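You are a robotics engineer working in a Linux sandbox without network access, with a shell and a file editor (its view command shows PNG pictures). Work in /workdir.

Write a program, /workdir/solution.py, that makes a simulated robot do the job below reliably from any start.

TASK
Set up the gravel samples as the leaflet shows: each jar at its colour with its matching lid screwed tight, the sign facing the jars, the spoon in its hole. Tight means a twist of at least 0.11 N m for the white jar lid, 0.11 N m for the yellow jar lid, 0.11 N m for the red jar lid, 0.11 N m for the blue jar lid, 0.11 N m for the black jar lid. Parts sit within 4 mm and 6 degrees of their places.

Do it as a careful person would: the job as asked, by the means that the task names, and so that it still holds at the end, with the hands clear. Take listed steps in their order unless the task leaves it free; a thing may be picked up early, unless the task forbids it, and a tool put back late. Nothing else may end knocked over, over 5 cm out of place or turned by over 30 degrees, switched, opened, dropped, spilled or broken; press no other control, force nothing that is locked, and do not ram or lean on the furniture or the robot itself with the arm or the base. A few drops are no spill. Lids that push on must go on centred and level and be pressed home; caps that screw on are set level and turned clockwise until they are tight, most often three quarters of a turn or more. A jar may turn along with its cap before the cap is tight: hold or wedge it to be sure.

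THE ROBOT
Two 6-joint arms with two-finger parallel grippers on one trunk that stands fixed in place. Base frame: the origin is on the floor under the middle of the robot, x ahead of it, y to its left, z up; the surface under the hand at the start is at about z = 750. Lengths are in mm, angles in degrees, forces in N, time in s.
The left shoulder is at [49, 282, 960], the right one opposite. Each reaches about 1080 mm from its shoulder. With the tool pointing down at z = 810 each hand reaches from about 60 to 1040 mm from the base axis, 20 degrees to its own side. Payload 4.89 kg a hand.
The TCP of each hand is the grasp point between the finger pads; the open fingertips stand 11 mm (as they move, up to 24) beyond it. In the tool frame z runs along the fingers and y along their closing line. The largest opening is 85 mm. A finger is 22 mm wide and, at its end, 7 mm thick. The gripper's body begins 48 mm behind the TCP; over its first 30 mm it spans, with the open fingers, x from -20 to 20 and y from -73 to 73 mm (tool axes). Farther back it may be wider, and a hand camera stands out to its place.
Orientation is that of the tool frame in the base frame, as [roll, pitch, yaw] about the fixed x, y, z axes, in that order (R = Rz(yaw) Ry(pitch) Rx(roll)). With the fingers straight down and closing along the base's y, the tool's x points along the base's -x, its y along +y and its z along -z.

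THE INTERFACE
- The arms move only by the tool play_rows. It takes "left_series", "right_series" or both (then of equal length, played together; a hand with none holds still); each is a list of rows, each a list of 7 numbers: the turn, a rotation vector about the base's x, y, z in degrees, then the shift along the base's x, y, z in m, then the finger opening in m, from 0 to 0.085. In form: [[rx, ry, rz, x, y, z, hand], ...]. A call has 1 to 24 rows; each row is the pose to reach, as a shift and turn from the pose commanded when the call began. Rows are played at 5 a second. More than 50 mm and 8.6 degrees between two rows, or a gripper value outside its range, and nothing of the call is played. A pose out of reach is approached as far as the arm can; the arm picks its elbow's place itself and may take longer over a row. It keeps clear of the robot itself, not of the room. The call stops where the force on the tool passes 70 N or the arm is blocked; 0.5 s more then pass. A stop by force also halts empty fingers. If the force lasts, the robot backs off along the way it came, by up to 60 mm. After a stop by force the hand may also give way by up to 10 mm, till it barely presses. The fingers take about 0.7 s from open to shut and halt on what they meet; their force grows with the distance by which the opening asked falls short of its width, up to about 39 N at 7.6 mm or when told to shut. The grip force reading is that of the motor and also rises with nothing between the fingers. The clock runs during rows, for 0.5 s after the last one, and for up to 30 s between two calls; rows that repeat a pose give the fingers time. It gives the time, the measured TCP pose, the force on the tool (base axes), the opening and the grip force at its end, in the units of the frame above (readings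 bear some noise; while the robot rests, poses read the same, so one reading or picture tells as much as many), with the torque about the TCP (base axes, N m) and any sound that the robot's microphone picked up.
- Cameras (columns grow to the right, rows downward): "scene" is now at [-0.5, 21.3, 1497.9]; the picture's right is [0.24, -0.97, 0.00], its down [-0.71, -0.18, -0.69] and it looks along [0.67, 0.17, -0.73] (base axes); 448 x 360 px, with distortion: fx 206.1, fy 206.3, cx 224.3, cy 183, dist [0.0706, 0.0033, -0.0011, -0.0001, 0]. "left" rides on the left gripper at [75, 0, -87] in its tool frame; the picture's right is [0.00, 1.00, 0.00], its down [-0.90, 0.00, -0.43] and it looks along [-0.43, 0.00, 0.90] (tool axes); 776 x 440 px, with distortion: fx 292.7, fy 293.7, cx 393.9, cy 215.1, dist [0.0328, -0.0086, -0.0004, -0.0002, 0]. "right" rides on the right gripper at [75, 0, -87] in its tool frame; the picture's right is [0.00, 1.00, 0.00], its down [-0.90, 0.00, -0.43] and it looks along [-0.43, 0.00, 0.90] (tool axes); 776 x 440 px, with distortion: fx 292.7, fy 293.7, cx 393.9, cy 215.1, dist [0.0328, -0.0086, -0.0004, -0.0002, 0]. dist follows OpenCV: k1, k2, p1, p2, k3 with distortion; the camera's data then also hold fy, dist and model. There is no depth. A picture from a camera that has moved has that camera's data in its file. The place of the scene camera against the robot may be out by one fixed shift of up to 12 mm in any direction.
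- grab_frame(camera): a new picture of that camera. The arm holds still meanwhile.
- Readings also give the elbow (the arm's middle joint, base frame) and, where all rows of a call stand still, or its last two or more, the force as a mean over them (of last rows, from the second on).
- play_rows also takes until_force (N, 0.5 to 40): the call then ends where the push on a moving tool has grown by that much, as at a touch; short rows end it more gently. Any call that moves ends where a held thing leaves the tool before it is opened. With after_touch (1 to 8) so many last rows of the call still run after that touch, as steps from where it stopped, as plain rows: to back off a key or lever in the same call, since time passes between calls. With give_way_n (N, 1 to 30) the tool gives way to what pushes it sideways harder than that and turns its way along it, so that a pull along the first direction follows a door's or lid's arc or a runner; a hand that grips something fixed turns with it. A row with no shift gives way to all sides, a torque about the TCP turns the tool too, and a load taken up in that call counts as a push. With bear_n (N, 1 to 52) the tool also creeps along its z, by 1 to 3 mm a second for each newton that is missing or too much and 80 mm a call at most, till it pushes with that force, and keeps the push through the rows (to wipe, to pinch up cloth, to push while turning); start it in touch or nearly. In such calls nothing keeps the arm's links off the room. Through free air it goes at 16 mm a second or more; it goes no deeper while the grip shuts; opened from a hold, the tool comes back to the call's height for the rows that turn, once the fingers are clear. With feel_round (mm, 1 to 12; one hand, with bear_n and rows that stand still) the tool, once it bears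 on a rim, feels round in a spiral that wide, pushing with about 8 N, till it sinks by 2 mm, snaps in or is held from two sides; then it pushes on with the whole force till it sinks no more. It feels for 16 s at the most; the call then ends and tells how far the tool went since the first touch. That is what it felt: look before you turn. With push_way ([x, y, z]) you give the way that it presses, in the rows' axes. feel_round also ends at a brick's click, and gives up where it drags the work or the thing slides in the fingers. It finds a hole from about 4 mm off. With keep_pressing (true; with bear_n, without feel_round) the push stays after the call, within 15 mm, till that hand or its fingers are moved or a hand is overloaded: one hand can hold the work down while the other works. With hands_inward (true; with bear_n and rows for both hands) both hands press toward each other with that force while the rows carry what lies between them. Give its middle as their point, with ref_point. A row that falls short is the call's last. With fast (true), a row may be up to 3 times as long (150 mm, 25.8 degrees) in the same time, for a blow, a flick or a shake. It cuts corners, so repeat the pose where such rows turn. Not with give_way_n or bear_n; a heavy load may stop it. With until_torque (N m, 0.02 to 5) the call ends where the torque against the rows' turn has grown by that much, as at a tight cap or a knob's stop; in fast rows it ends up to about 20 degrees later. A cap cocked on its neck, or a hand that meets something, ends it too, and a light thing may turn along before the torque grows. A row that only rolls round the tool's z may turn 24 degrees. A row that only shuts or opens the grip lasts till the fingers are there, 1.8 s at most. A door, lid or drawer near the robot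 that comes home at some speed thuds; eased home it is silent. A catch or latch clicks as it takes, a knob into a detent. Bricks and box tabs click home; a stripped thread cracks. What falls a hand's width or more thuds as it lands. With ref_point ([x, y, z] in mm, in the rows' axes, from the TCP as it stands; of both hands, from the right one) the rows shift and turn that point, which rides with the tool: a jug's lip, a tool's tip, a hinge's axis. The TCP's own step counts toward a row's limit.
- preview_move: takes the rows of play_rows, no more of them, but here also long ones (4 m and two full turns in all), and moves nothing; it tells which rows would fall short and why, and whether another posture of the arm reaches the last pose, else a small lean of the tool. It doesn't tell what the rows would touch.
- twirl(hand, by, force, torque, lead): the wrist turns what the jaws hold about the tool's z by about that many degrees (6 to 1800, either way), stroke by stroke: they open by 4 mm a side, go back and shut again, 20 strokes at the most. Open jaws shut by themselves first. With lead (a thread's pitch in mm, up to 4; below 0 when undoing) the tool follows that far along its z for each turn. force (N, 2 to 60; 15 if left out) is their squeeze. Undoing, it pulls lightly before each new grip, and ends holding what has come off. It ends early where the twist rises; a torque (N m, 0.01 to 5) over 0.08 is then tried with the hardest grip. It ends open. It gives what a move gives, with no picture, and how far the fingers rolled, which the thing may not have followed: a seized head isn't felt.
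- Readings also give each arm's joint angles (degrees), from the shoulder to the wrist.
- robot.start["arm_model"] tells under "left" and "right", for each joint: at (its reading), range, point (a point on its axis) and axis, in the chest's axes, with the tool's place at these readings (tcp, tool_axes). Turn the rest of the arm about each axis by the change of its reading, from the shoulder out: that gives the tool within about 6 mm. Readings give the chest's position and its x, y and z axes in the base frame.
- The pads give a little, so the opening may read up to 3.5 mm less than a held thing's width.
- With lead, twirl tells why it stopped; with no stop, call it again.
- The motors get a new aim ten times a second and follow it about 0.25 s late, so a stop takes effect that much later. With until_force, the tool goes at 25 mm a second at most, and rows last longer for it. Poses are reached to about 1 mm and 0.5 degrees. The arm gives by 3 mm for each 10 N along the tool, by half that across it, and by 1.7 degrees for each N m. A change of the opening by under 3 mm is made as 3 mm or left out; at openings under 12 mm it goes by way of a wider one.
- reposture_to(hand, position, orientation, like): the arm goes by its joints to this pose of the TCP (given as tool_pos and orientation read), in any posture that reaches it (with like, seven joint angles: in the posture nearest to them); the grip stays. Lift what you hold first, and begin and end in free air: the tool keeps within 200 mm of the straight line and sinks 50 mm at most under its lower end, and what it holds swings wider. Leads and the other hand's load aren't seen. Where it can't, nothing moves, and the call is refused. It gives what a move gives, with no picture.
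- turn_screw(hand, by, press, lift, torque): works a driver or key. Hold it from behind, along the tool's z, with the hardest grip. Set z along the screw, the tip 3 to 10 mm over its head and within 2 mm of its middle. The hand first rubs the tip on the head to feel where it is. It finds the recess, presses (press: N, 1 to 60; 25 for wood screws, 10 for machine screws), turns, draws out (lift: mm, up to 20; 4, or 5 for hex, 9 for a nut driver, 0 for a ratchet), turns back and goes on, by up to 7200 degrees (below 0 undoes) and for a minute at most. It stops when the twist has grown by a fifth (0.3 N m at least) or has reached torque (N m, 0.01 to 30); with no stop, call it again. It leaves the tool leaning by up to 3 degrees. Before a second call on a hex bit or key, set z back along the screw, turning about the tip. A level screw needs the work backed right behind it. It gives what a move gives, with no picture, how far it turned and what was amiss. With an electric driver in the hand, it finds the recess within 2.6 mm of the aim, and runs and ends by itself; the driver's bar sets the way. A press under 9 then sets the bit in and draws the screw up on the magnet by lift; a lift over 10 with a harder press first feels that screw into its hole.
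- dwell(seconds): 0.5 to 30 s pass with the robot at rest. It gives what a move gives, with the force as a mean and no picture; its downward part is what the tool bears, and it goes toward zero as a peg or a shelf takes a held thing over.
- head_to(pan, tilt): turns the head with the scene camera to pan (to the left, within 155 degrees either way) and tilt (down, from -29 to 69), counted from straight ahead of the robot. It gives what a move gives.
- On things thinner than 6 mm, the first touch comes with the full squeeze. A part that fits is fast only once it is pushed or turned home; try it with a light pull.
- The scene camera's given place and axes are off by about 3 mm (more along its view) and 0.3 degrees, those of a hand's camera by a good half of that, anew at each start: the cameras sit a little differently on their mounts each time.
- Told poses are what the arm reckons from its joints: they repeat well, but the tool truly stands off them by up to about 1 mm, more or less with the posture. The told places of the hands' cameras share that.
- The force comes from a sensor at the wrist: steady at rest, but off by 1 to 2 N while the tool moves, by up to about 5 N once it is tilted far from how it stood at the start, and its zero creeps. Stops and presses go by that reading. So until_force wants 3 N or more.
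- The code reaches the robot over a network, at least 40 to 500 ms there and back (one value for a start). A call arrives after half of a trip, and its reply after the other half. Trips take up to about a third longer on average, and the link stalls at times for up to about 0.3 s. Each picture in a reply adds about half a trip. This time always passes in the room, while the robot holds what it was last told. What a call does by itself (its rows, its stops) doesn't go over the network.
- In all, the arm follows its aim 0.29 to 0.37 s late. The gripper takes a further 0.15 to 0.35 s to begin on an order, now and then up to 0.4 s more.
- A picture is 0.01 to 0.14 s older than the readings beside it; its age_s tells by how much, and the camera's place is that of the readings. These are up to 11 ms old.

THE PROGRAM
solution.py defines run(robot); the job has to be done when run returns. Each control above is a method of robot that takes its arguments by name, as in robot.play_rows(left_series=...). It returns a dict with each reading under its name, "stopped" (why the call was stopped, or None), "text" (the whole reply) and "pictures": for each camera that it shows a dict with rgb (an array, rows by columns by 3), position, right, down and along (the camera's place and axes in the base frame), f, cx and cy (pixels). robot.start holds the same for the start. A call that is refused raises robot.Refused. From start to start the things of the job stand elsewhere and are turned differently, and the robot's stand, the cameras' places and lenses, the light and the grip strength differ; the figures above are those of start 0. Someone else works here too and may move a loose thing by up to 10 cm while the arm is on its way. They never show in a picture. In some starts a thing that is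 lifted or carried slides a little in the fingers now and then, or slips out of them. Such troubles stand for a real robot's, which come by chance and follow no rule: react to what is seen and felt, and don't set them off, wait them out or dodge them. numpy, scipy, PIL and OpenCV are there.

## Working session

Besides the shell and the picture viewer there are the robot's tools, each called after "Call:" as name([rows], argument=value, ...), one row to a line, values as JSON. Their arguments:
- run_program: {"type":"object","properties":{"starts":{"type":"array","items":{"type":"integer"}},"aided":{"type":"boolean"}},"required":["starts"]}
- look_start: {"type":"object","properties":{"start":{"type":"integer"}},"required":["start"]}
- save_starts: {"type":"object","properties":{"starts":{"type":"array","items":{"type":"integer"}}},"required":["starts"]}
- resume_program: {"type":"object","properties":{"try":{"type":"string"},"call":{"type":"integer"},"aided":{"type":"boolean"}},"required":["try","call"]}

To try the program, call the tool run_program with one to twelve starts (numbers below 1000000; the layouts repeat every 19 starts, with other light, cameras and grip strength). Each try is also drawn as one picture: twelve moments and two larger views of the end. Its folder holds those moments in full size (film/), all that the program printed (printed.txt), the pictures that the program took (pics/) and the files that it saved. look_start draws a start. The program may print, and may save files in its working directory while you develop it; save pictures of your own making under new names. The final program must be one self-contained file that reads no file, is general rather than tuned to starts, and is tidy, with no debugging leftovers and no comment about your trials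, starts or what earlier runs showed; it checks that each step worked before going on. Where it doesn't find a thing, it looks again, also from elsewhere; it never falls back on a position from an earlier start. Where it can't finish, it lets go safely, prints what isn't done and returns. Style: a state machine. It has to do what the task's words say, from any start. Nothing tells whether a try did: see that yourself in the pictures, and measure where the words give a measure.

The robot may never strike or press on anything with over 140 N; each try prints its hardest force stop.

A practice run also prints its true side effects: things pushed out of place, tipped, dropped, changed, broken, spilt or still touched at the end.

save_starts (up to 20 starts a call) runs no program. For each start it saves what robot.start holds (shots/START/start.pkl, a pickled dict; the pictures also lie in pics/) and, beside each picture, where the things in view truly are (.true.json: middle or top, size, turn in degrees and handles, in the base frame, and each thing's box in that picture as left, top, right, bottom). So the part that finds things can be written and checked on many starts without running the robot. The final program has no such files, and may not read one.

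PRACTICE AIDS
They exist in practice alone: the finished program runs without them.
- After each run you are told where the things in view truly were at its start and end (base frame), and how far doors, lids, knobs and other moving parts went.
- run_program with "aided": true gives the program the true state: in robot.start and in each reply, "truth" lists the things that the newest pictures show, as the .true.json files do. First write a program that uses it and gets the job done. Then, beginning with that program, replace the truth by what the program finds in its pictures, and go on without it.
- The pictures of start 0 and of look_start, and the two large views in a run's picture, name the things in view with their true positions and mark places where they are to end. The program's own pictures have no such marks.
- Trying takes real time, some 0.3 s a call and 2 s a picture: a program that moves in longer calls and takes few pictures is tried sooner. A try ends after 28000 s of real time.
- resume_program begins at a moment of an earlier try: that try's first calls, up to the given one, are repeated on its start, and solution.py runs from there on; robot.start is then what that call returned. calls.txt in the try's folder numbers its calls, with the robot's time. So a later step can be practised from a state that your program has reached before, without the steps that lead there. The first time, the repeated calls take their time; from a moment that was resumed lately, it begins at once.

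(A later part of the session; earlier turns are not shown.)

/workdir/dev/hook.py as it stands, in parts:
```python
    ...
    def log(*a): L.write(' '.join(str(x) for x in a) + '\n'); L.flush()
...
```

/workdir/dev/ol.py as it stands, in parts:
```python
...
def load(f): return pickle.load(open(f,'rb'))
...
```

```bash
cd /workdir && cat dev/p2_view.py dev/p3_stand.py dev/p4_things.py
```

```text
# ---------------------------------------------------------------- pictures

class View:
    """A hand camera's picture, with its mount error and colour cast taken out."""

    def __init__(self, picture, mount, gain):
        self.picture = picture
        self.told = np.array([picture["right"], picture["down"], picture["along"]], float).T
        self.remount(mount)
        rgb = np.asarray(picture["rgb"], np.float32)
        self.rgb = cv2.GaussianBlur(rgb, (0, 0), 0.7) * np.float32(gain)
        self.clear = np.pad(np.ones(np.subtract(rgb.shape[:2], 6), np.float32), 3)

    def remount(self, mount):
        self.eye = np.asarray(self.picture["position"]) + self.told @ mount[:3]
        self.axes = self.told @ turn(mount[3:])
        self.slop = 1.0 if mount.any() else 2.5  # pixels by which an edge may miss

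    def project(self, points):
        p = self.picture
        points = (points - self.eye) @ self.axes
        depth = np.maximum(points[..., 2], 1.0)
        x, y = points[..., 0] / depth, points[..., 1] / depth
        k1, k2, p1, p2, k3 = p.get("dist", np.zeros(5))
        r2 = np.minimum(x * x + y * y, 3.0)
        k = 1 + r2 * (k1 + r2 * (k2 + r2 * k3)) + np.clip(2 * (p1 * y + p2 * x), -0.1, 0.1)
        return np.stack([p["f"] * (x * k + p2 * r2) + p["cx"],
                         p.get("fy", p["f"]) * (y * k + p1 * r2) + p["cy"]], -1)

    def without(self, solids):
        """The same view, blind where it shows these convex solids."""
        view = copy.copy(self)
        view.clear = self.clear.copy()
        for points in solids:
            if ((points - self.eye) @ self.axes[:, 2]).min() > 5:
                cv2.fillConvexPoly(view.clear, cv2.convexHull(np.int32(self.project(points) + 0.5)), 0)
        return view

    def sees(self, points):
        ahead = (points - self.eye) @ self.axes[:, 2] > 5
        return ahead & (pick(self.clear, self.project(points)) > 0.99)

    def colours(self, points):
        return pick(self.rgb, self.project(points))


def pick(image, pixels):
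    """Interpolated values of an image at pixel places of any shape."""
    count, width = pixels.size // 2, 512
    rows = np.zeros((count // width + 1, width, 2), np.float32)
    rows.reshape(-1, 2)[:count] = np.clip(pixels.reshape(-1, 2), -9, 9999)
    values = cv2.remap(image, rows, None, cv2.INTER_LINEAR)
    return values.reshape(-1, *image.shape[2:])[:count].reshape(pixels.shape[:-1] + image.shape[2:])


# An outline is an array of rows: a point, the edge's direction there, and whether it shows.

def edge(a, b, count, shows=True):
    points = np.linspace(a, b, 2 * count + 1)[1::2]
    return np.column_stack([points, np.tile(unit(b - a), (count, 1)), np.full(count, shows)])


def arc(centre, u, v, radius, angles, shows=True):
    c, s = np.cos(np.radians(angles))[:, None], np.sin(np.radians(angles))[:, None]
    return np.column_stack([centre + radius * (c * u + s * v), c * v - s * u,
                            np.broadcast_to(shows, len(angles))])


def drum(eye, radius, low, high):
    """The near arcs and the two flanks of a cylinder about z, between two heights."""
    u = unit(at(eye, 0.0))
    v = np.array([-u[1], u[0], 0.0])
    graze = np.arccos(radius / max(np.hypot(*eye[:2]), 1.01 * radius))
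    angles = np.degrees(graze) * np.linspace(-0.9, 0.9, 13)
    arcs = [arc(z * UP, u, v, radius, angles, graze > 0.7) for z in (low, high)]
    sides = [radius * (np.cos(graze) * u + side * np.sin(graze) * v) for side in (-1, 1)]
    flanks = [edge(at(s, low), at(s, high), int((high - low) / 3), graze > 0.7) for s in sides]
    return np.vstack(arcs), np.vstack(flanks)


def posed(pose, outline):
    return np.column_stack([pose @ outline[:, :3], outline[:, 3:6] @ pose.axes.T, outline[:, 6]])


def find_edges(view, outline, reach):
    """The strongest edge within reach pixels of each point: its pixel, normal and weight."""
    pixels = view.project(outline[:, :3])
    along = unit(view.project(outline[:, :3] + 0.5 * outline[:, 3:6]) - pixels)
    normal = along[:, ::-1] * [1, -1]
    steps = np.arange(-reach - 1.5, reach + 1.6, 0.5)
    line = pixels[:, None] + steps[:, None] * normal[:, None]
    profile = sum(pick(view.rgb, line + k * along[:, None]) for k in (-1.5, 0, 1.5)) / 3
    slope = np.linalg.norm(profile[:, 4:] - profile[:, :-4], axis=-1)
    steps, rows = steps[2:-2], np.arange(len(pixels))
    best = (slope * np.exp(-0.4 * (steps / reach) ** 2))[:, 1:-1].argmax(1) + 1
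    best = np.clip(best + slope[rows[:, None], best[:, None] + [-1, 0, 1]].argmax(1) - 1,
                   1, len(steps) - 2)
    a, b, c = (slope[rows, best + k] for k in (-1, 0, 1))
    offset = steps[best] + np.clip(0.25 * (c - a) / np.maximum(2 * b - a - c, 1e-6), -0.5, 0.5)
    seen = (outline[:, 6] > 0) & (pick(view.clear, line).min(1) > 0.99)
    weight = seen * (b >= np.maximum(a, c)) * np.clip((b - 2.0) / 10.0, 0, 1)
    return pixels + offset[:, None] * normal, normal, weight, seen


def misfit(view, outline, edges):
    pixels, normal, weight, _ = edges
    return ((view.project(outline[:, :3]) - pixels) * normal).sum(1) * weight


def soften(error, scale=0.6):
    """Pixel errors as residuals in which strays count for little."""
    return np.sign(error) * np.sqrt(np.log1p((error / scale) ** 2))


def fit(views, shape, guess, spread, reaches=(5, 3, 2)):
    """Fit shape(q, eye) to the views' edges. Gives q and the share of its outline that is met."""
    guess = q = np.array(guess, float)
    for reach in reaches:
        found = [find_edges(view, shape(q, view.eye), reach) for view in views]

        def residuals(q):
            errors = [soften(misfit(v, shape(q, v.eye), e)) for v, e in zip(views, found)]
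            return np.concatenate(errors + [(q - guess) / spread])

        q = least_squares(residuals, q, x_scale=spread, max_nfev=12).x
    met = seen = 0
    for view in views:
        outline = shape(q, view.eye)
        edges = find_edges(view, outline, 3)
        met += np.sum((np.abs(misfit(view, outline, edges)) < view.slop * edges[2]) & (edges[2] > 0.1))
        seen += edges[3].sum()
    return q, met / max(seen, 20)


# ---------------------------------------------------------------- seeing the stand

WOOD = np.array([175.0, 138.0, 90.0])
MARKS = np.array([[226, 224, 220], [215, 182, 55], [170, 63, 53], [62, 112, 197], [55, 55, 56]], float)


def stand_markings():
    parts = [arc(at(HOLE, 0.0), X, Y, HOLE_R, np.arange(0, 360, 30))]
    for well in WELLS.values():
        parts.append(arc(at(well, 0.0), X, Y, WELL_R, np.arange(0, 360, 20)))
        mark = at([well[0], MARK_Y] + MARK_HALF * SQUARE, 0.0)
        parts += [edge(mark[i - 1], mark[i], 4 if i % 2 else 2) for i in range(4)]
    return np.vstack(parts)


STAND_MARKINGS = stand_markings()
STAND_RIM = np.vstack([edge(*at(STAND_HALF * SQUARE[[i - 1, i]], 0.0), 12 if i % 2 else 7)
                       for i in range(4)])
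STAND_BORDER = np.vstack([STAND_RIM[:, :2], STAND_HALF * SQUARE])


def stand_pose(frame):
    return Pose(at(frame, STAND_Z), yawed(frame[2]))


def stand_shape(frame, eye):
    """The wells and marks on the stand's top, and its outer edges against the table."""
    pose = stand_pose(frame)
    rim = posed(pose, STAND_RIM)
    rim[np.cross(rim[:, 3:6], eye - rim[:, :3])[:, 2] < 0, 2] = TABLE_Z
    rim[:, 6] = np.abs(np.cross(rim[:, 3:6], eye - rim[:, :3])[:, 2] + 40) > 40
    return np.vstack([posed(pose, STAND_MARKINGS), rim])


def stand_pattern(xy):
    """The colours of the stand's top at places in its own frame."""
    image = np.tile(WOOD, xy.shape[:-1] + (1,))
    image[(np.abs(xy - SLOT) < SLOT_HALF).all(-1) | (apart(xy, HOLE) < HOLE_R)] *= 0.3
    for well, mark in zip(WELLS.values(), MARKS):
        image[apart(xy, well) < WELL_R] *= 0.5
        image[(np.abs(xy - [well[0], MARK_Y]) < MARK_HALF).all(-1)] = mark
    return np.float32(image)


def search_stand(view, centre, half, step=4.0):
    """The stand's rough frame in an area, by its pattern at every turn."""
    area = grid(centre, half, step)
    top = view.colours(at(area, STAND_Z)) * view.sees(at(area, STAND_Z))[..., None]
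    top += np.float32(np.indices(area.shape[:2]).sum(0) % 2 * 16)[..., None]  # no flat patches
    patch = grid([0, 0], 132.0, step)
    best = (-1.0, None)
    for yaw in range(-180, 180, 5):
        xy = local(np.array([0.0, 0.0, yaw]), patch)
        mask = np.uint8((np.abs(xy) < STAND_HALF - 1).all(-1))
        pattern = cv2.GaussianBlur(stand_pattern(xy), (0, 0), 0.7)
        score = np.nan_to_num(cv2.matchTemplate(top, pattern, cv2.TM_CCOEFF_NORMED, mask=mask))
        i, j = np.add(np.unravel_index(score.argmax(), score.shape), len(patch) // 2)
        if score.max() > best[0]:
            best = (score.max(), np.array([*area[i, j], yaw]))
    return best[1]


def fit_stand(view, guess):
    return fit([view], stand_shape, guess, [10.0, 10.0, 5.0], (6, 3, 2))


def calibrate(views, frames):
    """The camera's mount error that makes several views of the standing stand agree."""
    spread = np.array([2.0, 2.0, 3.0, 0.25, 0.25, 0.25])
    play = np.array([0.2, 0.2, 0.2, 0.03, 0.03, 0.03])
    found = [find_edges(v, stand_shape(f, v.eye), 4) for v, f in zip(views, frames)]

    def residuals(q):
        errors = [q[:6] / spread]
        for view, edges, own in zip(views, found, q[9:].reshape(-1, 6)):
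            view.remount(q[:6] + own)
            errors += [soften(misfit(view, stand_shape(q[6:9], view.eye), edges)), own / play]
        return np.concatenate(errors)

    q = np.concatenate([np.zeros(6), frames[-1], np.zeros(6 * len(views))])
    q = least_squares(residuals, q, x_scale="jac", max_nfev=20).x
    found = [find_edges(v, stand_shape(q[6:9], v.eye), 2) for v in views]
    q = least_squares(residuals, q, x_scale="jac", max_nfev=8).x
    for view in views:
        view.remount(q[:6])
    return q[:6], q[6:9]


def white_balance(view, frame):
    """The gain that gives the stand's wood its known colour."""
    xy = grid([0, 0], STAND_HALF - 4, 3.0)
    points = place(frame, xy[(stand_pattern(xy) == WOOD).all(-1)], STAND_Z)
    return WOOD / np.median(view.colours(points[view.sees(points)]), axis=0)


# ---------------------------------------------------------------- seeing the other things

# Ranges of log(red / green), log(blue / green) and log(green) in a balanced picture.
TINTS = {
    "white": ((-0.09, 0.10), (-0.16, 0.08), (4.55, 9.0)),
    "yellow": ((-0.03, 0.20), (-9.0, -0.19), (4.3, 9.0)),
    "red": ((0.25, 9.0), (-0.27, 0.05), (3.6, 5.2)),
    "blue": ((-9.0, -0.08), (0.14, 9.0), (3.6, 9.0)),
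    "black": ((-0.08, 0.07), (-0.07, 0.08), (0.0, 4.72)),
    "tray": ((-0.33, -0.10), (-0.22, -0.02), (4.2, 9.0)),
    "table": ((0.02, 0.32), (-0.24, 0.04), (0.0, 4.6)),
    "spoon": ((-0.28, -0.08), (-0.45, -0.21), (4.0, 9.0)),
    "fish": ((0.33, 9.0), (-9.0, -0.62), (4.0, 9.0)),
}


def tinted(view, points, tint):
    """1 where the points show that tint, 0 where they don't or are out of sight."""
    r, g, b = np.moveaxis(np.log(view.colours(points) + 10.0), -1, 0)
    match = view.sees(points)
    for value, (low, high) in zip((r - g, b - g, g), TINTS[tint]):
        match = match & (value > low) & (value < high)
    return np.float32(match)


def averaged(image, kernel):
    return cv2.filter2D(image, -1, np.float32(kernel) / kernel.sum(), borderType=cv2.BORDER_CONSTANT)


def search_spot(view, tint, heights, radius, area):
    """How well an upright round thing of that tint stands out at each place of an area."""
    step = area[1, 0, 0] - area[0, 0, 0]
    patch = grid([0, 0], step * np.ceil((radius + 16) / step), step)
    r = apart(patch, [0, 0])
    ring = (r > radius + 6) & (r < radius + 16)
    layers = [cv2.blur(tinted(view, at(area, z), tint), (3, 3)) for z in np.linspace(*heights, 3)]
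    solid = np.min(layers, axis=0)
    sectors = [ring & (patch @ yawed(a)[:2, 0] > 0.7 * r) for a in range(0, 360, 45)]
    return averaged(solid, r < radius) - np.max([averaged(solid, s) for s in sectors], axis=0)


def search_figure(view, tint, inner, outer, feet):
    """How well a figure of that tint, given by points in and round it, stands at each foot."""
    inner, outer = (tinted(view, feet[..., None, :] + points, tint).mean(-1) for points in (inner, outer))
    return inner - outer


def find_tray(view, centre, step=5.0):
    """The frame of the tray nearest the centre, and how sure it is."""
    area = grid(centre, 420.0, step)
    green = tinted(view, at(area, RIM_Z), "tray")
    patch = grid([0, 0], 185.0, step)
    best = (-9.0, None)
    for yaw in range(-135, -45, 5):
        gap = outside(np.array([0.0, 0.0, yaw]), TRAY_HALF, patch)
        score = averaged(green, gap < 0) - averaged(green, (gap > 3) & (gap < 20))
        score = score * (score > 0.35) - apart(area, centre) / 1500
        if score.max() > best[0]:
            best = (score.max(), [*area.reshape(-1, 2)[score.argmax()], yaw])

    def shape(frame, eye):
        rim = place(frame, TRAY_HALF * SQUARE, RIM_Z)
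        return np.vstack([edge(rim[i - 1], rim[i], 14)[1:-1] for i in range(4)])

    return fit([view], shape, best[1], [10.0, 10.0, 5.0], (6, 4, 2))


def find_table_edge(view, behind):
    """A frame on the table's front edge, with its x onto the table, and how sure it is."""
    ys = np.arange(-200.0, 201.0, 10.0)
    xs = np.arange(-400.0, 0.0, 2.0)
    best = (-1.0, None)
    for yaw in np.arange(-20.0, 21.0, 2.0):
        frame = np.array([*behind[:2], yaw])
        points = place(frame, np.stack(np.meshgrid(xs, ys, indexing="ij"), -1), TABLE_Z)
        seen = view.sees(points)
        share = (2 * tinted(view, points, "table") - seen).mean(1)
        rise = np.correlate(share, np.repeat([-1.0, 1.0], 6), "same")
        score = rise - 0.5 * np.cumsum(np.maximum(share, 0))
        if score.max() > best[0]:
            best = (score.max(), [*place(frame, [xs[score.argmax()], 0.0], 0)[:2], yaw])
    if best[1] is None:
        return None, 0.0
    return fit([view], lambda q, eye: edge(*place(q, [[0, ys[0]], [0, ys[-1]]], TABLE_Z), len(ys)),
               best[1], [10.0, 0.1, 3.0])
```

```bash
cd /workdir && cat dev/p5_parts.py dev/hook.py dev/mk.py dev/lg.sh dev/ed.py dev/ol.py
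```

```text
# ---------------------------------------------------------------- the parts

class Part:
    """A thing that goes onto the stand. Its frame lies in its foot, with z up and its face to -y."""

    colour = None
    side = "right"    # the hand that fetches it
    rest = WELL_Z     # the height of its foot once it is put in
    entry = STAND_Z   # the height at which its foot meets the rim of its place

    def __init__(self, name, seat):
        self.name, self.seat = name, seat
        self.pose = None     # where it was last seen
        self.in_hand = None  # its pose in the tool frame, while it is held
        self.taken_at = None  # the tool's pose when it was gripped
        self.aim = None      # where its foot is to go
        self.placed = self.tight = self.done = False
        self.tries = 0

    def nominal_hold(self, lean, along=0.0):
        """Its pose in the frame of a tool that grips it with that lean, that far off its middle."""
        return Pose([along, 0.0, self.grip_height], tool(180, lean)).inverse()

    def refine(self, views, guesses, spread):
        """The pose that fits the views best, from guesses that may be off by spread in own axes."""
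        fits = []
        for guess in guesses:
            def shape(q, eye):
                pose = guess @ Pose(q[:3], turn(q[3:]))
                return posed(pose, self.outline(pose.inverse() @ eye))

            q, met = fit(views, shape, np.zeros(6), np.maximum(spread, 0.005))
            fits.append((guess @ Pose(q[:3], turn(q[3:])), met))
            if met > self.sure:
                break
        return max(fits, key=lambda found: found[1])


class Round(Part):
    """A jar or a lid."""

    sure = 0.8
    loosening = 13.0
    standing_spread = (4, 4, 0, 0, 0, 0)
    held_spread = (2, 1, 5, 0, 0.15, 0)
    seated_spread = (0.3, 0.3, 4, 0, 0, 0)

    def __init__(self, colour):
        super().__init__(f"{colour} {type(self).__name__.lower()}", WELLS[colour])
        self.colour = colour

    def search(self, view, area, yaw):
        return search_spot(view, self.colour, np.add(self.tinted_span, TRAY_Z), self.tinted_radius, area)


class Jar(Round):
    side = "left"
    solid = rings(19.0, [0.0, 35.0, 70.0])
    tinted_span, tinted_radius = (3.0, 56.0), 17.0
    grip_height, opening, squeeze, width = 59.0, 62.0, 25.0, 37.6
    approach = 45.0
    holds = [(lean, 0) for lean in range(0, 31, 6)]
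    grip_yaws = (180, 200, 160, 220, 240, 260, 280, 300, 320, 340, 0, 20)
    put_yaws = (180, 195, 165, 210, 150)

    def outline(self, eye):
        return np.vstack(drum(eye, 19.2, 37.3, 50.3))  # its coloured band


class Lid(Round):
    solid = rings(20.5, [0.0, 13.5])
    tinted_span, tinted_radius = (0.0, 13.5), 20.5
    grip_height, opening, squeeze, width = 24.5, 58.0, 30.0, 40.6
    approach = 35.0
    holds = [(lean, 0) for lean in range(0, 26, 5)]
    grip_yaws = (300, 320, 280, 340, 260, 0, 240, 20, 220, 40, 200)
    put_yaws = (40, 20, 0, -20, -40)
    rest, entry = WELL_Z + 65.5, WELL_Z + 70.0

    def outline(self, eye):
        away = -unit(at(eye, 0.0))
        far = arc(13.25 * UP, away, np.cross(UP, away), 20.35, np.linspace(-95, 95, 17))
        return np.vstack([far, *drum(eye, 20.5, 0.7, 13.25)])


def upright(xz, y=0.0):
    """Points of the plane at y, from their x and z."""
    return at(xz, y)[..., [0, 2, 1]]


def oval(centre, half_x, half_z, angles, shows):
    return arc(np.asarray(centre), half_x * X, half_z * UP, 1.0, np.asarray(angles), shows)


class Flat(Part):
    """The sign or the spoon: it stands in a holder and has a face."""

    sure = 0.65
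    loosening = 9.0
    standing_spread = (4, 4, 0, 3, 0.5, 3)
    held_spread = (3, 0.5, 5, 0.5, 3, 0.3)
    seated_spread = (1, 0.3, 4, 3, 1, 0.3)
    approach = 48.0
    grip_yaws = put_yaws = (0,)

    def search(self, view, area, yaw):
        inner, outer = (upright(points) @ yawed(yaw).T for points in (self.inner, self.outer))
        return search_figure(view, self.tint, inner, outer, at(area, TRAY_Z))


class Sign(Flat):
    solid = lattice(np.linspace(-80, 80, 11), [-1.5, 1.5], [0.0, 60.0, 90.0, 125.0])
    grip_height, opening, squeeze, width = 114.0, 32.0, 0.0, 2.8
    holds = [(0, 0), (10, 0), (20, 0), (30, 0), (30, 20), (35, 40), (40, 60)]
    tint = "fish"
    inner = [(-28, 59), (-20, 56), (-10, 54), (-10, 62), (-10, 69), (-4, 74), (0, 56), (6, 62),
             (18, 62), (25, 69), (25, 54)]
    outer = [(-37, 62), (-26, 74), (-26, 49), (-10, 45), (10, 53), (10, 70), (32, 62), (-10, 82)]

    def outline(self, eye):
        face = eye[1] < -0.25 * np.linalg.norm(eye)
        rim = upright([(-80, 0), (80, 0), (80, 125), (-80, 125)], -1.5)
        tail = upright([(9.5, 61.5), (31.25, 76.5), (24, 61.5), (31.25, 46.5)], -1.5)
        parts = [oval((-10.5, -1.5, 61.5), 21.25, 11.0, np.r_[30, 45, 105:340:15], face)]
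        for i in range(4):
            parts += [edge(rim[i - 1], rim[i], 12, face), edge(tail[i - 1], tail[i], 5, face)[1:-1]]
        for y in (-1.5, 1.5):  # seen edge-on, its near end shows as a strip
            parts.append(edge(*upright([(80, 0), (80, 125)], y), 12, abs(eye[1]) < 8 and eye[0] > 80))
        return np.vstack(parts)


class Spoon(Flat):
    solid = np.vstack([rings(6.0, [0.0, 40.0], 6), lattice([-13.5, 13.5], [-4.5, 4.5], [75.0, 103.0])])
    grip_height, opening, squeeze, width = 97.0, 36.0, 0.0, 8.8
    holds = [(lean, 0) for lean in range(0, 41, 10)]
    tint = "spoon"
    inner = [(x, z) for x in (-3, 3) for z in (25, 40, 55)] + [(x, z) for x in (-8, 0, 8) for z in (80, 92)]
    outer = [(x, z) for x in (-11, 11) for z in (25, 40, 55)] + [(-19, 86), (19, 86), (0, 110)]

    def outline(self, eye):
        face = abs(eye[1]) > 0.5 * np.linalg.norm(eye - 86 * UP)
        return np.vstack([drum(eye, 6.0, 8.0, 54.0)[1],
                          oval((0.0, -3.0, 85.7), 13.5, 17.3, np.arange(-50, 231, 14), face)])


def scatter(pose):
    """Guesses round a rough pose."""
    shifts = sorted(at(grid([0, 0], 12.0, 4.0), 0.0).reshape(-1, 3), key=np.linalg.norm)
    return [pose.shifted(shift) for shift in shifts[:37]]


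def slips(tool_pose, in_hand):
    """Guesses for a part that has slid or swung between the fingers."""
    return [(tool_pose @ Pose([x, 0, 0], turn(swing * Y)) @ in_hand).shifted(-drop * UP)
            for x, drop, swing in [(0, 4, 0), (0, 8, 0), (0, 12, 0), (0, 16, 0), (0, -4, 0), (4, 2, 0), (-4, 2, 0),
                                   (0, 2, 4), (0, 2, -4), (0, 3, 8), (0, 3, -8), (0, 4, 13), (0, 4, -13)]]


# ================= dev hook (never in the final file)
import pickle as _pk, time as _tm, traceback as _tb, sys as _sys
np.set_printoptions(precision=1, suppress=True, linewidth=250)
_run = run
def run(robot):
    global fit
    L = open('log.txt', 'w'); meta = []; T = {}; S = dict(n=0, t=0, job=None)
    def log(*a): L.write(' '.join(str(x) for x in a) + '\n'); L.flush()
    def tname(p): return {'Jar': f'{p.colour} gravel jar', 'Lid': f'{p.colour} jar lid', 'Sign': 'gravel sign', 'Spoon': 'green sample spoon'}[type(p).__name__]
    def note(r):
        for t in r.get('truth') or []:
            t.setdefault('tilt', 0); t.setdefault('yaw', 0); o = T.get(t['name']); T[t['name']] = t; j = S['job']
            mine = j and j.part and tname(j.part) == t['name']
            if o and not mine and (np.abs(np.subtract(o['centre'], t['centre'])).max() > 2.5 or abs(o['tilt'] - t['tilt']) > 5):
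                log('   MOVED', t['name'], o['centre'], '->', t['centre'], o['yaw'], '->', t['yaw'], 'tilt', t['tilt'])
    note(robot.start)
    class R:
        start = robot.start; Refused = robot.Refused
        def __getattr__(s, k):
            def call(**kw):
                S['n'] += 1; r = getattr(robot, k)(**kw); S['t'] = r.get('time', S['t']); note(r)
                if k == 'play_rows':
                    h = 'left' if 'left_series' in kw else 'right'; rows = kw[h + '_series']; a = np.array
                    txt = [x for x in r['text'].split('\n') if not x.startswith(('left_', 'right_', 'time', 'chest', 'head', 'left joints allow', 'right joints allow'))]
                    log(f"  {S['n']} t{r['time']} {h[0]} {len(rows)}r", a(rows[-1]) * [1, 1, 1, 1e3, 1e3, 1e3, 1e3], {k: v for k, v in kw.items() if 'series' not in k} or '', '>', a(r[h + '_tool_pos']), a(r[h + '_orientation']),
                        'F', a(r[h + '_force']), 'M', r[h + '_moment'], 'w', r[h + '_grip_width'], r[h + '_finger_force'], ' '.join(txt)[:260].replace('the force on the tool changed by as much as was asked', 'TOUCH'))
                return r
            return call
    look = Hand.look
    def look2(h):
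        v = look(h); j = S['job']
        meta.append(dict(n=S['n'], side=h.side, mount=h.mount, gain=h.gain, state=S.get('state'), part=j.part and j.part.name, truth=dict(T), stand=j.stand, trays=dict(j.trays), table=j.table,
                         placed=[p.name for p in j.parts if p.placed], hands={k: (x.pose.point, x.pose.axes, x.read('grip_width')) for k, x in j.hands.items()},
                         in_hand=j.part and j.part.in_hand and (j.part.in_hand.point, j.part.in_hand.axes)))
        _pk.dump(meta, open('meta.pkl', 'wb')); log(f"  {S['n']} look {h.side}")
        return v
    Hand.look = look2
    refine = Part.refine
    def refine2(p, views, guesses, spread):
        po, met = refine(p, views, guesses, spread); t = T.get(tname(p)); c = po @ [0, 0, p.solid[:, 2].max() / 2]; d = guesses[0].inverse() @ po
        log('   FIT', p.name, len(guesses), 'met %.2f' % met, c, 'd', d.point, rotvec(d.axes), *(('err', c - t['centre'], 'tilt', t['tilt']) if t else ()))
        return po, met
    Part.refine = refine2
    fit0 = fit
    def fit(views, shape, guess, *a):
        q, met = fit0(views, shape, guess, *a); t = T.get('wooden sample stand')
        if shape is stand_shape: log('   STAND met %.2f' % met, q, *(('err', q - [*t['centre'][:2], t['yaw']]) if t else ()))
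        return q, met
    def wrapst(name):
        f = getattr(Job, name)
        def g(j):
            S['state'] = name; t0 = _tm.process_time(); log(f"== {name} {j.part.name if j.part else ''} call {S['n']} t{S['t']}")
            snap = dict(parts=[{k: ((v.point, v.axes) if isinstance(v, Pose) else v) for k, v in p.__dict__.items()} for p in j.parts], part=j.part and j.parts.index(j.part), state=name,
                        job={k: v for k, v in j.__dict__.items() if k in ('stand', 'table', 'trays', 'tries')}, hands={k: dict(mount=h.mount, gain=h.gain, opening=h.opening) for k, h in j.hands.items()})
            S.setdefault('snaps', {}).setdefault(S['n'], _pk.dumps(snap)); _pk.dump(S['snaps'], open('snaps.pkl', 'wb'))
            try: return f(j)
            except Exception as e: log('!! ', type(e).__name__, e); raise
        g.__name__ = name; setattr(Job, name, g)
    for name in _STATES:
        if hasattr(Job, name): wrapst(name)
    S['job'] = j = Job(R())
    if _RESUME:
        snap = _pk.loads(_RESUME); j.__dict__.update(snap['job']); S['n'] = _CALL
        for p, d in zip(j.parts, snap['parts']): p.__dict__.update({k: (Pose(*v) if k in ('pose', 'in_hand', 'taken_at') and v else v) for k, v in d.items()})
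        for k, d in snap['hands'].items(): j.hands[k].__dict__.update(d)
        j.part = None if snap['part'] is None else j.parts[snap['part']]
        def first():
            del j.survey
            return _FIRST(j, log) or getattr(j, snap['state'])
        j.survey = first
    try: j.run()
    except Exception: print(_tb.format_exc()[-300:]); log(_tb.format_exc())
    log('END', {k: (t['centre'], t['yaw'], t['tilt']) for k, t in T.items()})
    print('t', S['t'], 'calls', S['n'], 'cpu', round(_tm.process_time()))
_STATES = 'survey arrange gauge choose hunt locate grasp carry align insert screw release check inspect recover finish rescue'.split()
_RESUME = None
_FIRST = lambda j, log: None
import sys,glob,pickle
# mk.py [final | run call [extra.py]]
s=''.join(open(f).read() for f in sorted(glob.glob('/workdir/dev/p[0-9]_*.py')))
a=sys.argv[1:]
if a[:1]!=['final']:
    s+=open('/workdir/dev/hook.py').read()
    if a and not a[0].endswith('.py'):
        s+=f"_CALL={a[1]}\n_RESUME={pickle.load(open(f'/workdir/runs/{a[0]}/snaps.pkl','rb'))[int(a[1])]!r}\n"; a=a[2:]
    for f in a: s+=open(f).read()
compile(s,'s','exec'); open('/workdir/solution.py','w').write(s); print(len(s.splitlines()),'lines')
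#!/bin/bash
# lg.sh run from-regex lines [width]
cd /workdir; awk -v pat="$2" '$0~pat{f=1} f' runs/$1/log.txt | head -${3:-40} | sed -E "s/(left|right) joints allow a turn about the tool.s z of: \[[^]]*\]//" | sed -E 's/ +/ /g; s/\[ /[/g; s/ \]/]/g; s/\.0?([], ])/\1/g; s/stopped: //; s/until_//g' | tr -d "'" | cut -c1-${4:-190}
class F:
    def __init__(s,n):
        import glob; s.f=glob.glob(f'/workdir/dev/{n}*.py')[0]; s.s=open(s.f).read()
    def rep(s,a,b,n=1):
        assert s.s.count(a)==n,(s.s.count(a),a); s.s=s.s.replace(a,b); open(s.f,'w').write(s.s)
    def cut(s,a,b,new):
        assert s.s.count(a)==1,(s.s.count(a),a); i=s.s.index(a); k=s.s.index(b,i+1) if b else len(s.s); s.s=s.s[:i]+new+s.s[k:]; open(s.f,'w').write(s.s)
# offline helpers
import pickle, glob, time, json
for _f in sorted(glob.glob('/workdir/dev/p[0-9]_*.py')): exec(compile(open(_f).read(), _f, 'exec'))
np.set_printoptions(precision=2, suppress=True, linewidth=200)
def load(f): return pickle.load(open(f,'rb'))
def getview(f, hand, mount=np.zeros(6), gain=np.ones(3)):
    n=f.split('/')[-1]; op=62 if n.startswith('jar_') else 58 if n.startswith('lid_') else 50 if n.startswith(('sign1','spoon1')) else 85
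    p=load(f); v=View(p,mount,gain); Rt=v.told@np.array([[0, 1, 0], [-0.902, 0, -0.431], [-0.431, 0, 0.902]]); P=Pose(p['position']-Rt@CAMERA,Rt); v.tool=P
    v=v.without([P@lattice(*b) for b in gripper_boxes(p.get('opening',op))[:-1]+[-1,1]]); v.T={t['name']:t for t in p['truth'] or []}; return v
def draw(v, outline, k=3, half=(110,90), reach=3):
    im=cv2.resize(np.clip(v.rgb[:,:,::-1],0,255).astype(np.uint8),None,fx=k,fy=k,interpolation=cv2.INTER_CUBIC)
    px,n,w,seen=find_edges(v,outline,reach); uv=v.project(outline[:,:3])
    for a,b,ww,s in zip(uv,px,w,seen):
        if s:
            cv2.circle(im,tuple(int(x) for x in (a+.5)*k),1,(0,255,255),-1)
            if ww>0: cv2.circle(im,tuple(int(x) for x in (b+.5)*k),1,(255,0,255),-1)
    c=(uv.min(0)+uv.max(0))/2*k
    return np.ascontiguousarray(cv2.getRectSubPix(im,(2*half[0]*k,2*half[1]*k),(float(np.clip(c[0],0,im.shape[1]-1)),float(np.clip(c[1],0,im.shape[0]-1))))[::-1,::-1])
def sheet(ims,cols,name='a'):
    ims=list(ims)
    while len(ims)%cols: ims.append(ims[0]*0)
    cv2.imwrite(f'/workdir/pics/{name}.png',np.vstack([np.hstack(ims[i:i+cols]) for i in range(0,len(ims),cols)]))
def truth0(s):
    T={}
    for f in sorted(glob.glob(f'/workdir/shots/{s%19}/pics/*.true.json')):
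        j=json.load(open(f)); j=j if isinstance(j,list) else j.get('things',j)
        for t in j: T[t['name']]=t
    T.setdefault('jar tray',T['red gravel jar']); T.setdefault('lid tray',dict(centre=(np.array(T['red jar lid']['centre'])+T['blue jar lid']['centre'])/2,yaw=T['red jar lid']['yaw']))
    return T
_cal={}
def V(s,n):
    h='left' if n.startswith(('surveyL','calleft','gap','jar')) else 'right'
    R=f'/workdir/runs/009_start{s}/'
    if (s,h) not in _cal:
        m,fr=load('/workdir/dev/cal.pkl')[s,h]
        _cal[s,h]=m,fr,np.mean([white_balance(getview(R+f'cal{h}{k}.pkl',h,m),fr) for k in range(5)],0)
    m,fr,g=_cal[s,h]; v=getview(R+n+'.pkl',h,m,g); v.stand=fr; return v
SS=(1,3,4,8,11,12)
import functools
@functools.lru_cache(None)
def META(run):
    m=load(f'/workdir/runs/{run}/meta.pkl'); fs=sorted((f for f in glob.glob(f'/workdir/runs/{run}/pics/*.png') if '/000_' not in f),key=lambda f:int(f.split('/')[-1].split('_')[0]))
    assert len(fs)==len(m),(len(fs),len(m))
    for x,f in zip(m,fs): x['file']=f
    return {x['n']:x for x in m}
def RV(run,n):
    x=META(run)[n]; p=json.load(open(x['file'][:-3]+'json')); p['rgb']=cv2.imread(x['file'])[:,:,::-1]
    pt,ax,w=x['hands'][x['side']]; P=Pose(pt,ax)
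    v=View(p,x['mount'],x['gain']).without([P@lattice(*b) for b in gripper_boxes(np.clip(w,0,85))[:-1]+[-1,1]]); v.T=x['truth']; v.tool=P; v.meta=x
    return v
def raw(run,ns,cols=2,k=1):
    sheet([cv2.resize(cv2.imread(META(run)[n]['file'])[::-1,::-1],None,fx=k,fy=k,interpolation=cv2.INTER_AREA) for n in ns],cols)
def mkpart(name):
    return Sign('sign',SLOT) if name=='sign' else Spoon('spoon',HOLE) if name=='spoon' else (Jar if 'jar' in name else Lid)(name.split()[0])
def tname(name): return {'sign':'gravel sign','spoon':'green sample spoon'}.get(name) or name.split()[0]+(' gravel jar' if 'jar' in name else ' jar lid')
def hsolids(x,side):
    pt,ax,w=x['hands'][side]; return [Pose(pt,ax)@lattice(*b) for b in gripper_boxes(np.clip(w,0,85))+[-1,1]]
```

```bash
cd /workdir && for r in runs/019_*; do echo "#### $r"; grep -n -E '^!!|MOVED' $r/log.txt | cut -c1-220; done; ls runs/019_start9; cat runs/019_start9/printed.txt
```

```text
#### runs/019_start10
20:   MOVED wooden sample stand [833.0, 39.0, 764.0] -> [814.0, 104.0, 764.0] 159.0 -> 156.0 tilt 0
22:   MOVED wooden sample stand [814.0, 104.0, 764.0] -> [812.0, 113.0, 764.0] 156.0 -> 155.0 tilt 0
26:!!  Trouble it has moved
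54:   MOVED wooden sample stand [812.0, 112.0, 764.0] -> [812.0, 112.0, 794.0] 155.0 -> 155.0 tilt 0
56:   MOVED wooden sample stand [812.0, 112.0, 794.0] -> [729.0, 33.0, 794.0] 155.0 -> -98.0 tilt 1
58:   MOVED wooden sample stand [729.0, 33.0, 794.0] -> [722.0, 33.0, 794.0] -98.0 -> -90.0 tilt 0
60:   MOVED wooden sample stand [722.0, 33.0, 794.0] -> [722.0, 34.0, 764.0] -90.0 -> -90.0 tilt 0
497:!!  Trouble the right hand was stopped: stopped in row 2 (right hand): the held thing left the tool; the commanded pose is now the measured one
#### runs/019_start11
25:   MOVED wooden sample stand [849.0, 40.0, 764.0] -> [849.0, 40.0, 794.0] -2.0 -> -1.0 tilt 0
27:   MOVED wooden sample stand [849.0, 40.0, 794.0] -> [796.0, 30.0, 792.0] -1.0 -> -138.0 tilt 2
29:   MOVED wooden sample stand [796.0, 30.0, 792.0] -> [791.0, 61.0, 792.0] -138.0 -> -138.0 tilt 2
31:   MOVED wooden sample stand [791.0, 61.0, 792.0] -> [791.0, 61.0, 765.0] -138.0 -> -138.0 tilt 1
505:!!  Trouble the right hand was stopped: stopped in row 2 (right hand): the held thing left the tool; the commanded pose is now the measured one
#### runs/019_start12
25:   MOVED wooden sample stand [798.0, 6.0, 764.0] -> [798.0, 5.0, 794.0] -25.0 -> -25.0 tilt 0
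27:   MOVED wooden sample stand [798.0, 5.0, 794.0] -> [668.0, -37.0, 794.0] -25.0 -> -90.0 tilt 0
29:   MOVED wooden sample stand [668.0, -37.0, 794.0] -> [668.0, -37.0, 764.0] -90.0 -> -91.0 tilt 0
#### runs/019_start13
26:   MOVED wooden sample stand [842.0, 118.0, 764.0] -> [787.0, 154.0, 764.0] 149.0 -> 149.0 tilt 0
31:!!  Trouble it has moved
60:   MOVED wooden sample stand [789.0, 153.0, 764.0] -> [789.0, 153.0, 794.0] 149.0 -> 149.0 tilt 0
62:   MOVED wooden sample stand [789.0, 153.0, 794.0] -> [726.0, 119.0, 794.0] 149.0 -> -90.0 tilt 0
64:   MOVED wooden sample stand [726.0, 119.0, 794.0] -> [719.0, 118.0, 794.0] -90.0 -> -90.0 tilt 0
66:   MOVED wooden sample stand [719.0, 118.0, 794.0] -> [720.0, 119.0, 764.0] -90.0 -> -90.0 tilt 0
528:   MOVED lid tray [813.0, -136.0, 760.0] -> [809.0, -137.0, 760.0] -92.0 -> -92.0 tilt 0
562:!!  Trouble it doesn't go in
#### runs/019_start5
25:   MOVED wooden sample stand [783.0, -16.0, 764.0] -> [783.0, -16.0, 794.0] 153.0 -> 153.0 tilt 0
27:   MOVED wooden sample stand [783.0, -16.0, 794.0] -> [675.0, -36.0, 794.0] 153.0 -> -91.0 tilt 1
29:   MOVED wooden sample stand [675.0, -36.0, 794.0] -> [669.0, -35.0, 794.0] -91.0 -> -91.0 tilt 1
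31:   MOVED wooden sample stand [669.0, -35.0, 794.0] -> [670.0, -36.0, 764.0] -91.0 -> -90.0 tilt 0
567:!!  Trouble it doesn't go in
#### runs/019_start7
25:   MOVED wooden sample stand [775.0, 113.0, 764.0] -> [775.0, 113.0, 793.0] 29.0 -> 29.0 tilt 0
27:   MOVED wooden sample stand [775.0, 113.0, 793.0] -> [674.0, 133.0, 794.0] 29.0 -> -90.0 tilt 0
29:   MOVED wooden sample stand [674.0, 133.0, 794.0] -> [669.0, 133.0, 793.0] -90.0 -> -90.0 tilt 0
31:   MOVED wooden sample stand [669.0, 133.0, 793.0] -> [669.0, 132.0, 764.0] -90.0 -> -91.0 tilt 0
#### runs/019_start8
25:   MOVED wooden sample stand [789.0, 150.0, 764.0] -> [789.0, 150.0, 794.0] -68.0 -> -68.0 tilt 1
27:   MOVED wooden sample stand [789.0, 150.0, 794.0] -> [670.0, 136.0, 795.0] -68.0 -> -90.0 tilt 0
29:   MOVED wooden sample stand [670.0, 136.0, 795.0] -> [670.0, 136.0, 764.0] -90.0 -> -90.0 tilt 0
259:!!  Trouble it doesn't go in
534:   MOVED green sample spoon [834.0, -205.0, 806.0] -> [831.0, -205.0, 806.0] -92.0 -> -92.0 tilt 0
535:   MOVED lid tray [762.0, -120.0, 760.0] -> [759.0, -120.0, 760.0] -92.0 -> -92.0 tilt 0
#### runs/019_start9
25:   MOVED wooden sample stand [873.0, 100.0, 764.0] -> [873.0, 100.0, 793.0] -133.0 -> -133.0 tilt 1
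27:   MOVED wooden sample stand [873.0, 100.0, 793.0] -> [714.0, 81.0, 794.0] -133.0 -> -90.0 tilt 0
29:   MOVED wooden sample stand [714.0, 81.0, 794.0] -> [714.0, 81.0, 764.0] -90.0 -> -90.0 tilt 0
277:   MOVED white gravel jar [708.0, 177.0, 793.0] -> [709.0, 176.0, 796.0] -90.0 -> -89.0 tilt 0
280:   MOVED white gravel jar [709.0, 176.0, 796.0] -> [709.0, 176.0, 793.0] -89.0 -> -89.0 tilt 0
425:   MOVED blue gravel jar [709.0, 33.0, 793.0] -> [709.0, 34.0, 796.0] -91.0 -> -91.0 tilt 0
428:   MOVED blue gravel jar [709.0, 34.0, 796.0] -> [709.0, 34.0, 793.0] -91.0 -> -91.0 tilt 0
calls.txt
film
film.png
log.txt
meta.pkl
pics
printed.txt
snaps.pkl
solution.py
All parts are in place.
t 782.5 calls 346 cpu 39
```

```bash
cd /workdir && dev/lg.sh 019_start9 '== choose.*black lid' 75 230
```

```text
== choose black lid call 298 t674.8
 299 t677.4 l 4r [-0.1 0.3 -0.2 38.6 96.5 1 85] > [565.3 120.4 1009.5] [-179.7 39.8 168] F [-1.7 -0.2 0.4] M [0.09, -0.1, 0.05] w 85.2 0.1 
== locate sign call 299 t677.4
 300 t681 r 13r [-30.3 -26.5 60.2 128.2 -121.2 6.2 85] > [841.7 -134 921.2] [-179.9 38.2 165.4] F [-2.5 0.1 1.2] M [-0.03, -0.11, 0.06] w 84.8 0 
 301 look right
 302 t684.2 r 8r [0 0.2 49.7 8 -49.3 -0.2 85] > [849.6 -183.8 921.1] [179.8 38.1 -145.4] F [-1 0.1 0.1] M [-0.03, -0.09, -0.05] w 84.8 0 
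 303 look right
 FIT sign 37 met 0.66 [899.9 -149.7 816.4] d [0.7 5.3 0] [3.2 -0.4 0.5] err [-1.1 0.3 0.4] tilt 4
== grasp sign call 303 t684.2
 304 t689.5 r 9r [-26 13.3 54.6 53.8 33.7 -5.1 32] > [902.8 -149.5 915.9] [-180 9.9 -89.4] F [0 -0.1 -0.5] M [0.02, 0.01, -0.01] w 31.6 0.1 
 305 t692.5 r 10r [0.1 0 -0.1 0.6 -0.6 -47.9 32] {force: 5} > [903.4 -150.2 867.7] [-180 9.9 -89.4] F [0.3 -0.2 0.3] M [0.02, 0.06, 0.02] w 31.6 0 
 306 t694.7 r 3r [0 0 0 0 0 0 0] > [903.9 -150.2 867.8] [-179.9 9.9 -89.5] F [0.8 -0.1 0.3] M [0, 0.01, -0.01] w 2.8 36.1 
 307 t696.5 r 4r [0 0 0 0 0 25 0] > [903.8 -150.3 892.7] [-180 9.9 -89.4] F [0.2 -0.3 -0.6] M [0.05, 0.05, 0.01] w 2.8 35.4 
== carry sign call 307 t696.5
 308 t700.4 r 15r [0.1 0 -0.8 -155.8 230.8 67.1 0] > [748.3 81.1 959.9] [180 10.1 -90.4] F [0.7 0.2 -0.8] M [-0.03, 0.07, 0.02] w 2.8 35.3 
== align sign call 308 t700.4
 309 look right
 310 look left
 STAND met 1.00 [714.7 81.2 -90.1] err [-0.3 -0.8 -0.1]
 STAND met 0.81 [713.4 82.6 -90] err [-1.6 0.6 -0]
 FIT sign 1 met 0.95 [747.2 81.3 908.8] d [0.1 0.1 0.2] [0.1 0.1 0.1] err [-1.8 0.3 -0.2] tilt 0
== insert sign call 310 t700.4
 311 t705.5 r 12r [-0.2 0.1 0.3 -1.6 1.5 -55.3 0] {force: 5} > [746.4 82.2 904] [180 9.6 -89.9] F [-0.1 -0.2 -0.2] M [0, 0.03, 0.04] w 2.8 36 
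 312 t706.9 r 2r [0 0 0 0 0.8 0 0] > [746.1 83.1 904.1] [180 9.6 -89.9] F [0.1 -0.2 -0.7] M [0.02, 0.03, 0.03] w 2.8 35.6 
 313 t711.7 r 20r [0 0 0 0 0 -39 0] {force: 4} > [746.6 82.8 871.9] [-180 9.8 -89.8] F [0.3 0 0.5] M [0.15, 0.08, 0.04] w 2.8 36.2 stopped in row 20 (right hand): TOUCH; the commanded pose now lies on the rows line, as far along a
== release sign call 313 t711.7
 314 t713.7 r 3r [0 0 0 0 0 0 11.8] > [746.6 82.7 871.9] [-180 9.7 -89.8] F [0.2 -0.2 -0.5] M [0.04, 0.06, 0.04] w 12 0 
 315 t716.3 r 8r [0 0 0 0 0 80 11.8] > [746.3 82.5 951.3] [180 9.7 -89.9] F [1 0 -0.5] M [0, 0.14, 0.01] w 12 0.1 
== check sign call 315 t716.3
 316 look left
 STAND met 1.00 [714.8 81.1 -90.1] err [-0.2 -0.9 -0.1]
 FIT sign 2 met 0.92 [743.3 81.6 820.1] d [-0.8 -0.1 -0.3] [3.1 0.2 -0.1] err [0.3 -1.4 0.1] tilt 4
== choose sign call 316 t716.3
 317 t718.8 l 4r [0.2 -0.2 0.1 -0.2 -108.4 -0.6 85] > [564.2 11.9 1008.6] [179.8 40.1 167.9] F [-1.3 0.7 0.4] M [-0.01, -0.04, -0.04] w 85.2 0.1 
== locate spoon call 317 t718.8
 318 t722.9 r 15r [19.9 -25.9 -102.7 89.8 -319.1 -30.3 85] > [835.6 -236 922] [179.6 38 164.7] F [-2.1 -0.4 0.9] M [0.05, -0.11, 0.08] w 85.2 0.1 
 319 look right
 320 t726 r 8r [-0.3 -0.1 50.1 9.1 -49.8 -1 85] > [845.3 -286 921.1] [179.9 38.2 -145] F [-0.6 0.7 0.6] M [-0.09, 0, -0.08] w 85.2 0.1 
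 321 look right
 FIT spoon 37 met 0.73 [894 -251.3 805.5] d [-0.6 1.1 0] [0.3 -0 1.5] err [-1 0.7 -0.5] tilt 0
== grasp spoon call 321 t726.0
 322 t730.2 r 12r [-35.5 17.8 54.3 48.9 34.7 -22.1 36] > [894.4 -251.6 898.4] [179.9 0.1 -88.4] F [0 -0.1 0.2] M [0.01, 0.01, 0.02] w 36 0.1 
 323 t733.2 r 10r [-0.1 -0.1 -0.1 -0.2 0.3 -47.4 36] {force: 5} > [894.2 -251.4 850.8] [-180 -0.4 -88.4] F [-0.4 0.2 -0.2] M [-0.03, -0.04, 0.03] w 36 0 
 324 t734.6 r 2r [0 0 0 0 0.7 0 36] > [894 -250.2 850.7] [-179.9 -0.4 -88.4] F [-0.3 0.4 0] M [-0.05, -0.02, 0.03] w 36 0.2 
 325 t736.8 r 3r [0 0 0 0 0 0 0] > [893.7 -250.2 850.6] [-179.6 -0.3 -88.4] F [-0.4 0.3 -0.4] M [0, 0.1, -0.01] w 8 41 
 326 t738.6 r 4r [0 0 0 0 0 25 0] > [894.1 -250.7 876] [-179.4 -0.3 -88.4] F [-0.3 -0.2 -0.7] M [0.04, -0.01, 0.01] w 8 40.8 
== carry spoon call 326 t738.6
 327 t743.2 r 18r [0.3 0.6 -1.7 -146.5 224.3 66.6 0] > [747.5 -25.7 942.6] [179.6 0 -90] F [-0.2 0 -0.1] M [0, -0.01, 0.04] w 8 40.7 
== align spoon call 327 t743.2
 328 look right
 329 look left
 STAND met 1.00 [715.1 80.9 -90.3] err [0.1 -1.1 -0.3]
 STAND met 0.89 [714.1 82.8 -90.3] err [-0.9 0.8 -0.3]
 FIT spoon 1 met 0.68 [746.5 -26.3 897.6] d [-0.2 0.5 0.1] [0.2 0.3 -0] err [-1.5 0.7 -0.4] tilt 0
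== insert spoon call 329 t743.2
 330 t748 r 12r [-0.3 -0.2 -0.3 -1.1 1.1 -55.1 0] {force: 5} > [746.4 -24.7 887.2] [-179.9 0 -90.5] F [-0.5 -0.1 0] M [-0.01, -0.05, 0.02] w 8 40.8 
 331 t749.4 r 2r [0 0 0 -0.4 -0.2 0 0] > [746.4 -24.7 887.5] [-179.9 0 -90.5] F [-0.5 -0.2 0] M [0.01, -0.07, 0.03] w 8 40.6 
 332 t750.8 r 2r [0 0 0 -0.4 -0.2 0 0] > [745.3 -24.7 887.5] [-179.9 0 -90.5] F [-0.3 -0.2 -0.5] M [0, -0.02, 0.02] w 8 40.4 
 333 t752.2 r 2r [0 0 0 0.5 -0.2 0 0] > [746.3 -25.7 887.5] [-179.9 0 -90.5] F [-0.3 0 0] M [-0.04, -0.02, 0.02] w 8 40.3 
 334 t757.1 r 20r [0 0 0 0 0 -39 0] {force: 4} > [745.8 -25.5 854.9] [-179.9 0 -90.5] F [-0.4 0.1 -0.2] M [-0.04, -0.04, 0.01] w 8 41.1 stopped in row 20 (right hand): TOUCH; the commanded pose now lies on the rows line, as far al
== release spoon call 334 t757.1
 335 t759 r 3r [0 0 0 0 0 0 17.8] > [745.8 -25.4 854.9] [-179.9 0 -90.5] F [-0.2 0.2 -0.6] M [-0.04, -0.01, 0.01] w 17.6 0.1 
 336 t761.7 r 8r [0 0 0 0 0 80 17.8] > [746.3 -25.5 934.6] [-179.9 0 -90.5] F [-0.1 0.4 -1.6] M [-0.1, -0.01, -0.01] w 17.6 0 
== check spoon call 336 t761.7
 337 look left
 STAND met 1.00 [715.1 80.8 -90.3] err [0.1 -1.2 -0.3]
 FIT spoon 2 met 0.95 [747 -27.5 808.6] d [0.1 0 -0.9] [-0.4 -0 -0] err [0 -1.5 -1.4] tilt 0
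== choose spoon call 337 t761.7
== inspect call 337 t761.7
 338 t765.6 l 11r [4 40 11.5 -24.2 408 -5.6 85] > [539.7 419.5 1003] [180 -0.1 179.9] F [0.3 0.3 0] M [-0.05, 0.04, 0] w 85.2 0 
 339 t768.8 r 11r [33.7 -21.6 -62.2 -124.7 63.2 28.5 85] > [621.4 37.4 963.1] [179.8 37.8 -155.3] F [-0.9 0.2 0.6] M [-0.05, -0.01, -0.07] w 85.2 0.1 
 340 look right
 341 t771.8 r 7r [-0.1 -0.2 -40.1 -5.6 70.5 0 85] > [615.7 108 963.1] [-179.9 37.9 165] F [-2.1 -0.4 1] M [0.07, -0.14, 0.06] w 85.2 0.1 
 342 look right
 STAND met 1.00 [713.6 82.4 -89.9] err [-1.4 0.4 0.1]
```

```bash
cd /workdir && cat > dev/ends.py <<'E'
import sys,glob,pickle,numpy as np
np.set_printoptions(precision=1,suppress=True,linewidth=200)
def w(a): return (a+180)%360-180
for r in sys.argv[1:]:
    try: l=[x for x in open(r+'/log.txt') if x.startswith('END')][0]
    except Exception: print(r,'no END'); continue
    E=eval(l[4:])
    if not E: print(r,'no truth'); continue
    m=pickle.load(open(r+'/meta.pkl','rb')); S={}
    for x in m:
        for k,t in x['truth'].items(): S.setdefault(k,t)
    c,y,_=E['wooden sample stand']; a=np.radians(y); R=np.array([[np.cos(a),-np.sin(a)],[np.sin(a),np.cos(a)]])
    def loc(n,seat): return np.r_[(np.array(E[n][0][:2])-c[:2])@R-seat,E[n][0][2]],w(E[n][1]-y),E[n][2]
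    print(r.split('/')[-1],'sign',*loc('gravel sign',[0,32]),'(start tilt %s)'%S['gravel sign']['tilt'],'spoon',*loc('green sample spoon',[108,32]),'rel',[(int(w(E[f'{k} jar lid'][1]-E[f'{k} gravel jar'][1])),int(E[f'{k} jar lid'][0][2])) for k in 'white yellow red blue black'.split()])
E
python3 dev/ends.py runs/01[5-9]*
```

```text
runs/015_start0 no END
runs/016_start0 no END
017_start1 sign [ -1.   1. 820.] 0.0 0 (start tilt 3) spoon [ -1.   1. 810.] 0.0 0 rel [(-81, 825), (-80, 825), (-80, 825), (-80, 825), (-102, 825)]
017_start2 sign [ -1.   0. 820.] 0.0 0 (start tilt 3) spoon [  0.  -0. 810.] 0.0 0 rel [(-81, 825), (-82, 825), (-81, 825), (-80, 825), (-101, 825)]
017_start3 sign [  0.   0. 820.] 0.0 0 (start tilt 3) spoon [  1.  -1. 810.] -1.0 0 rel [(-82, 825), (-81, 825), (-81, 825), (-81, 825), (-102, 825)]
017_start5 sign [240.  50. 816.] 0.0 3 (start tilt 3) spoon [234.  43. 806.] 0.0 0 rel [(0, 761), (0, 761), (0, 761), (0, 761), (0, 761)]
017_start6 sign [  0.3   0.6 820. ] 0.0 0 (start tilt 3) spoon [  0.5   0.8 810. ] 0.0 0 rel [(-99, 825), (-80, 825), (-81, 825), (-81, 825), (-100, 825)]
017_start7 sign [233. 150. 816.] 0.0 3 (start tilt 3) spoon [227. 144. 806.] 0.0 0 rel [(11, 761), (0, 761), (-5, 761), (1, 761), (1, 761)]Traceback (most recent call last):
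  File "/workdir/dev/ends.py", line 9, in <module>
    m=pickle.load(open(r+'/meta.pkl','rb')); S={}
                  ~~~~^^^^^^^^^^^^^^^^^^^^
FileNotFoundError: [Errno 2] No such file or directory: 'runs/018_start1/meta.pkl'
```

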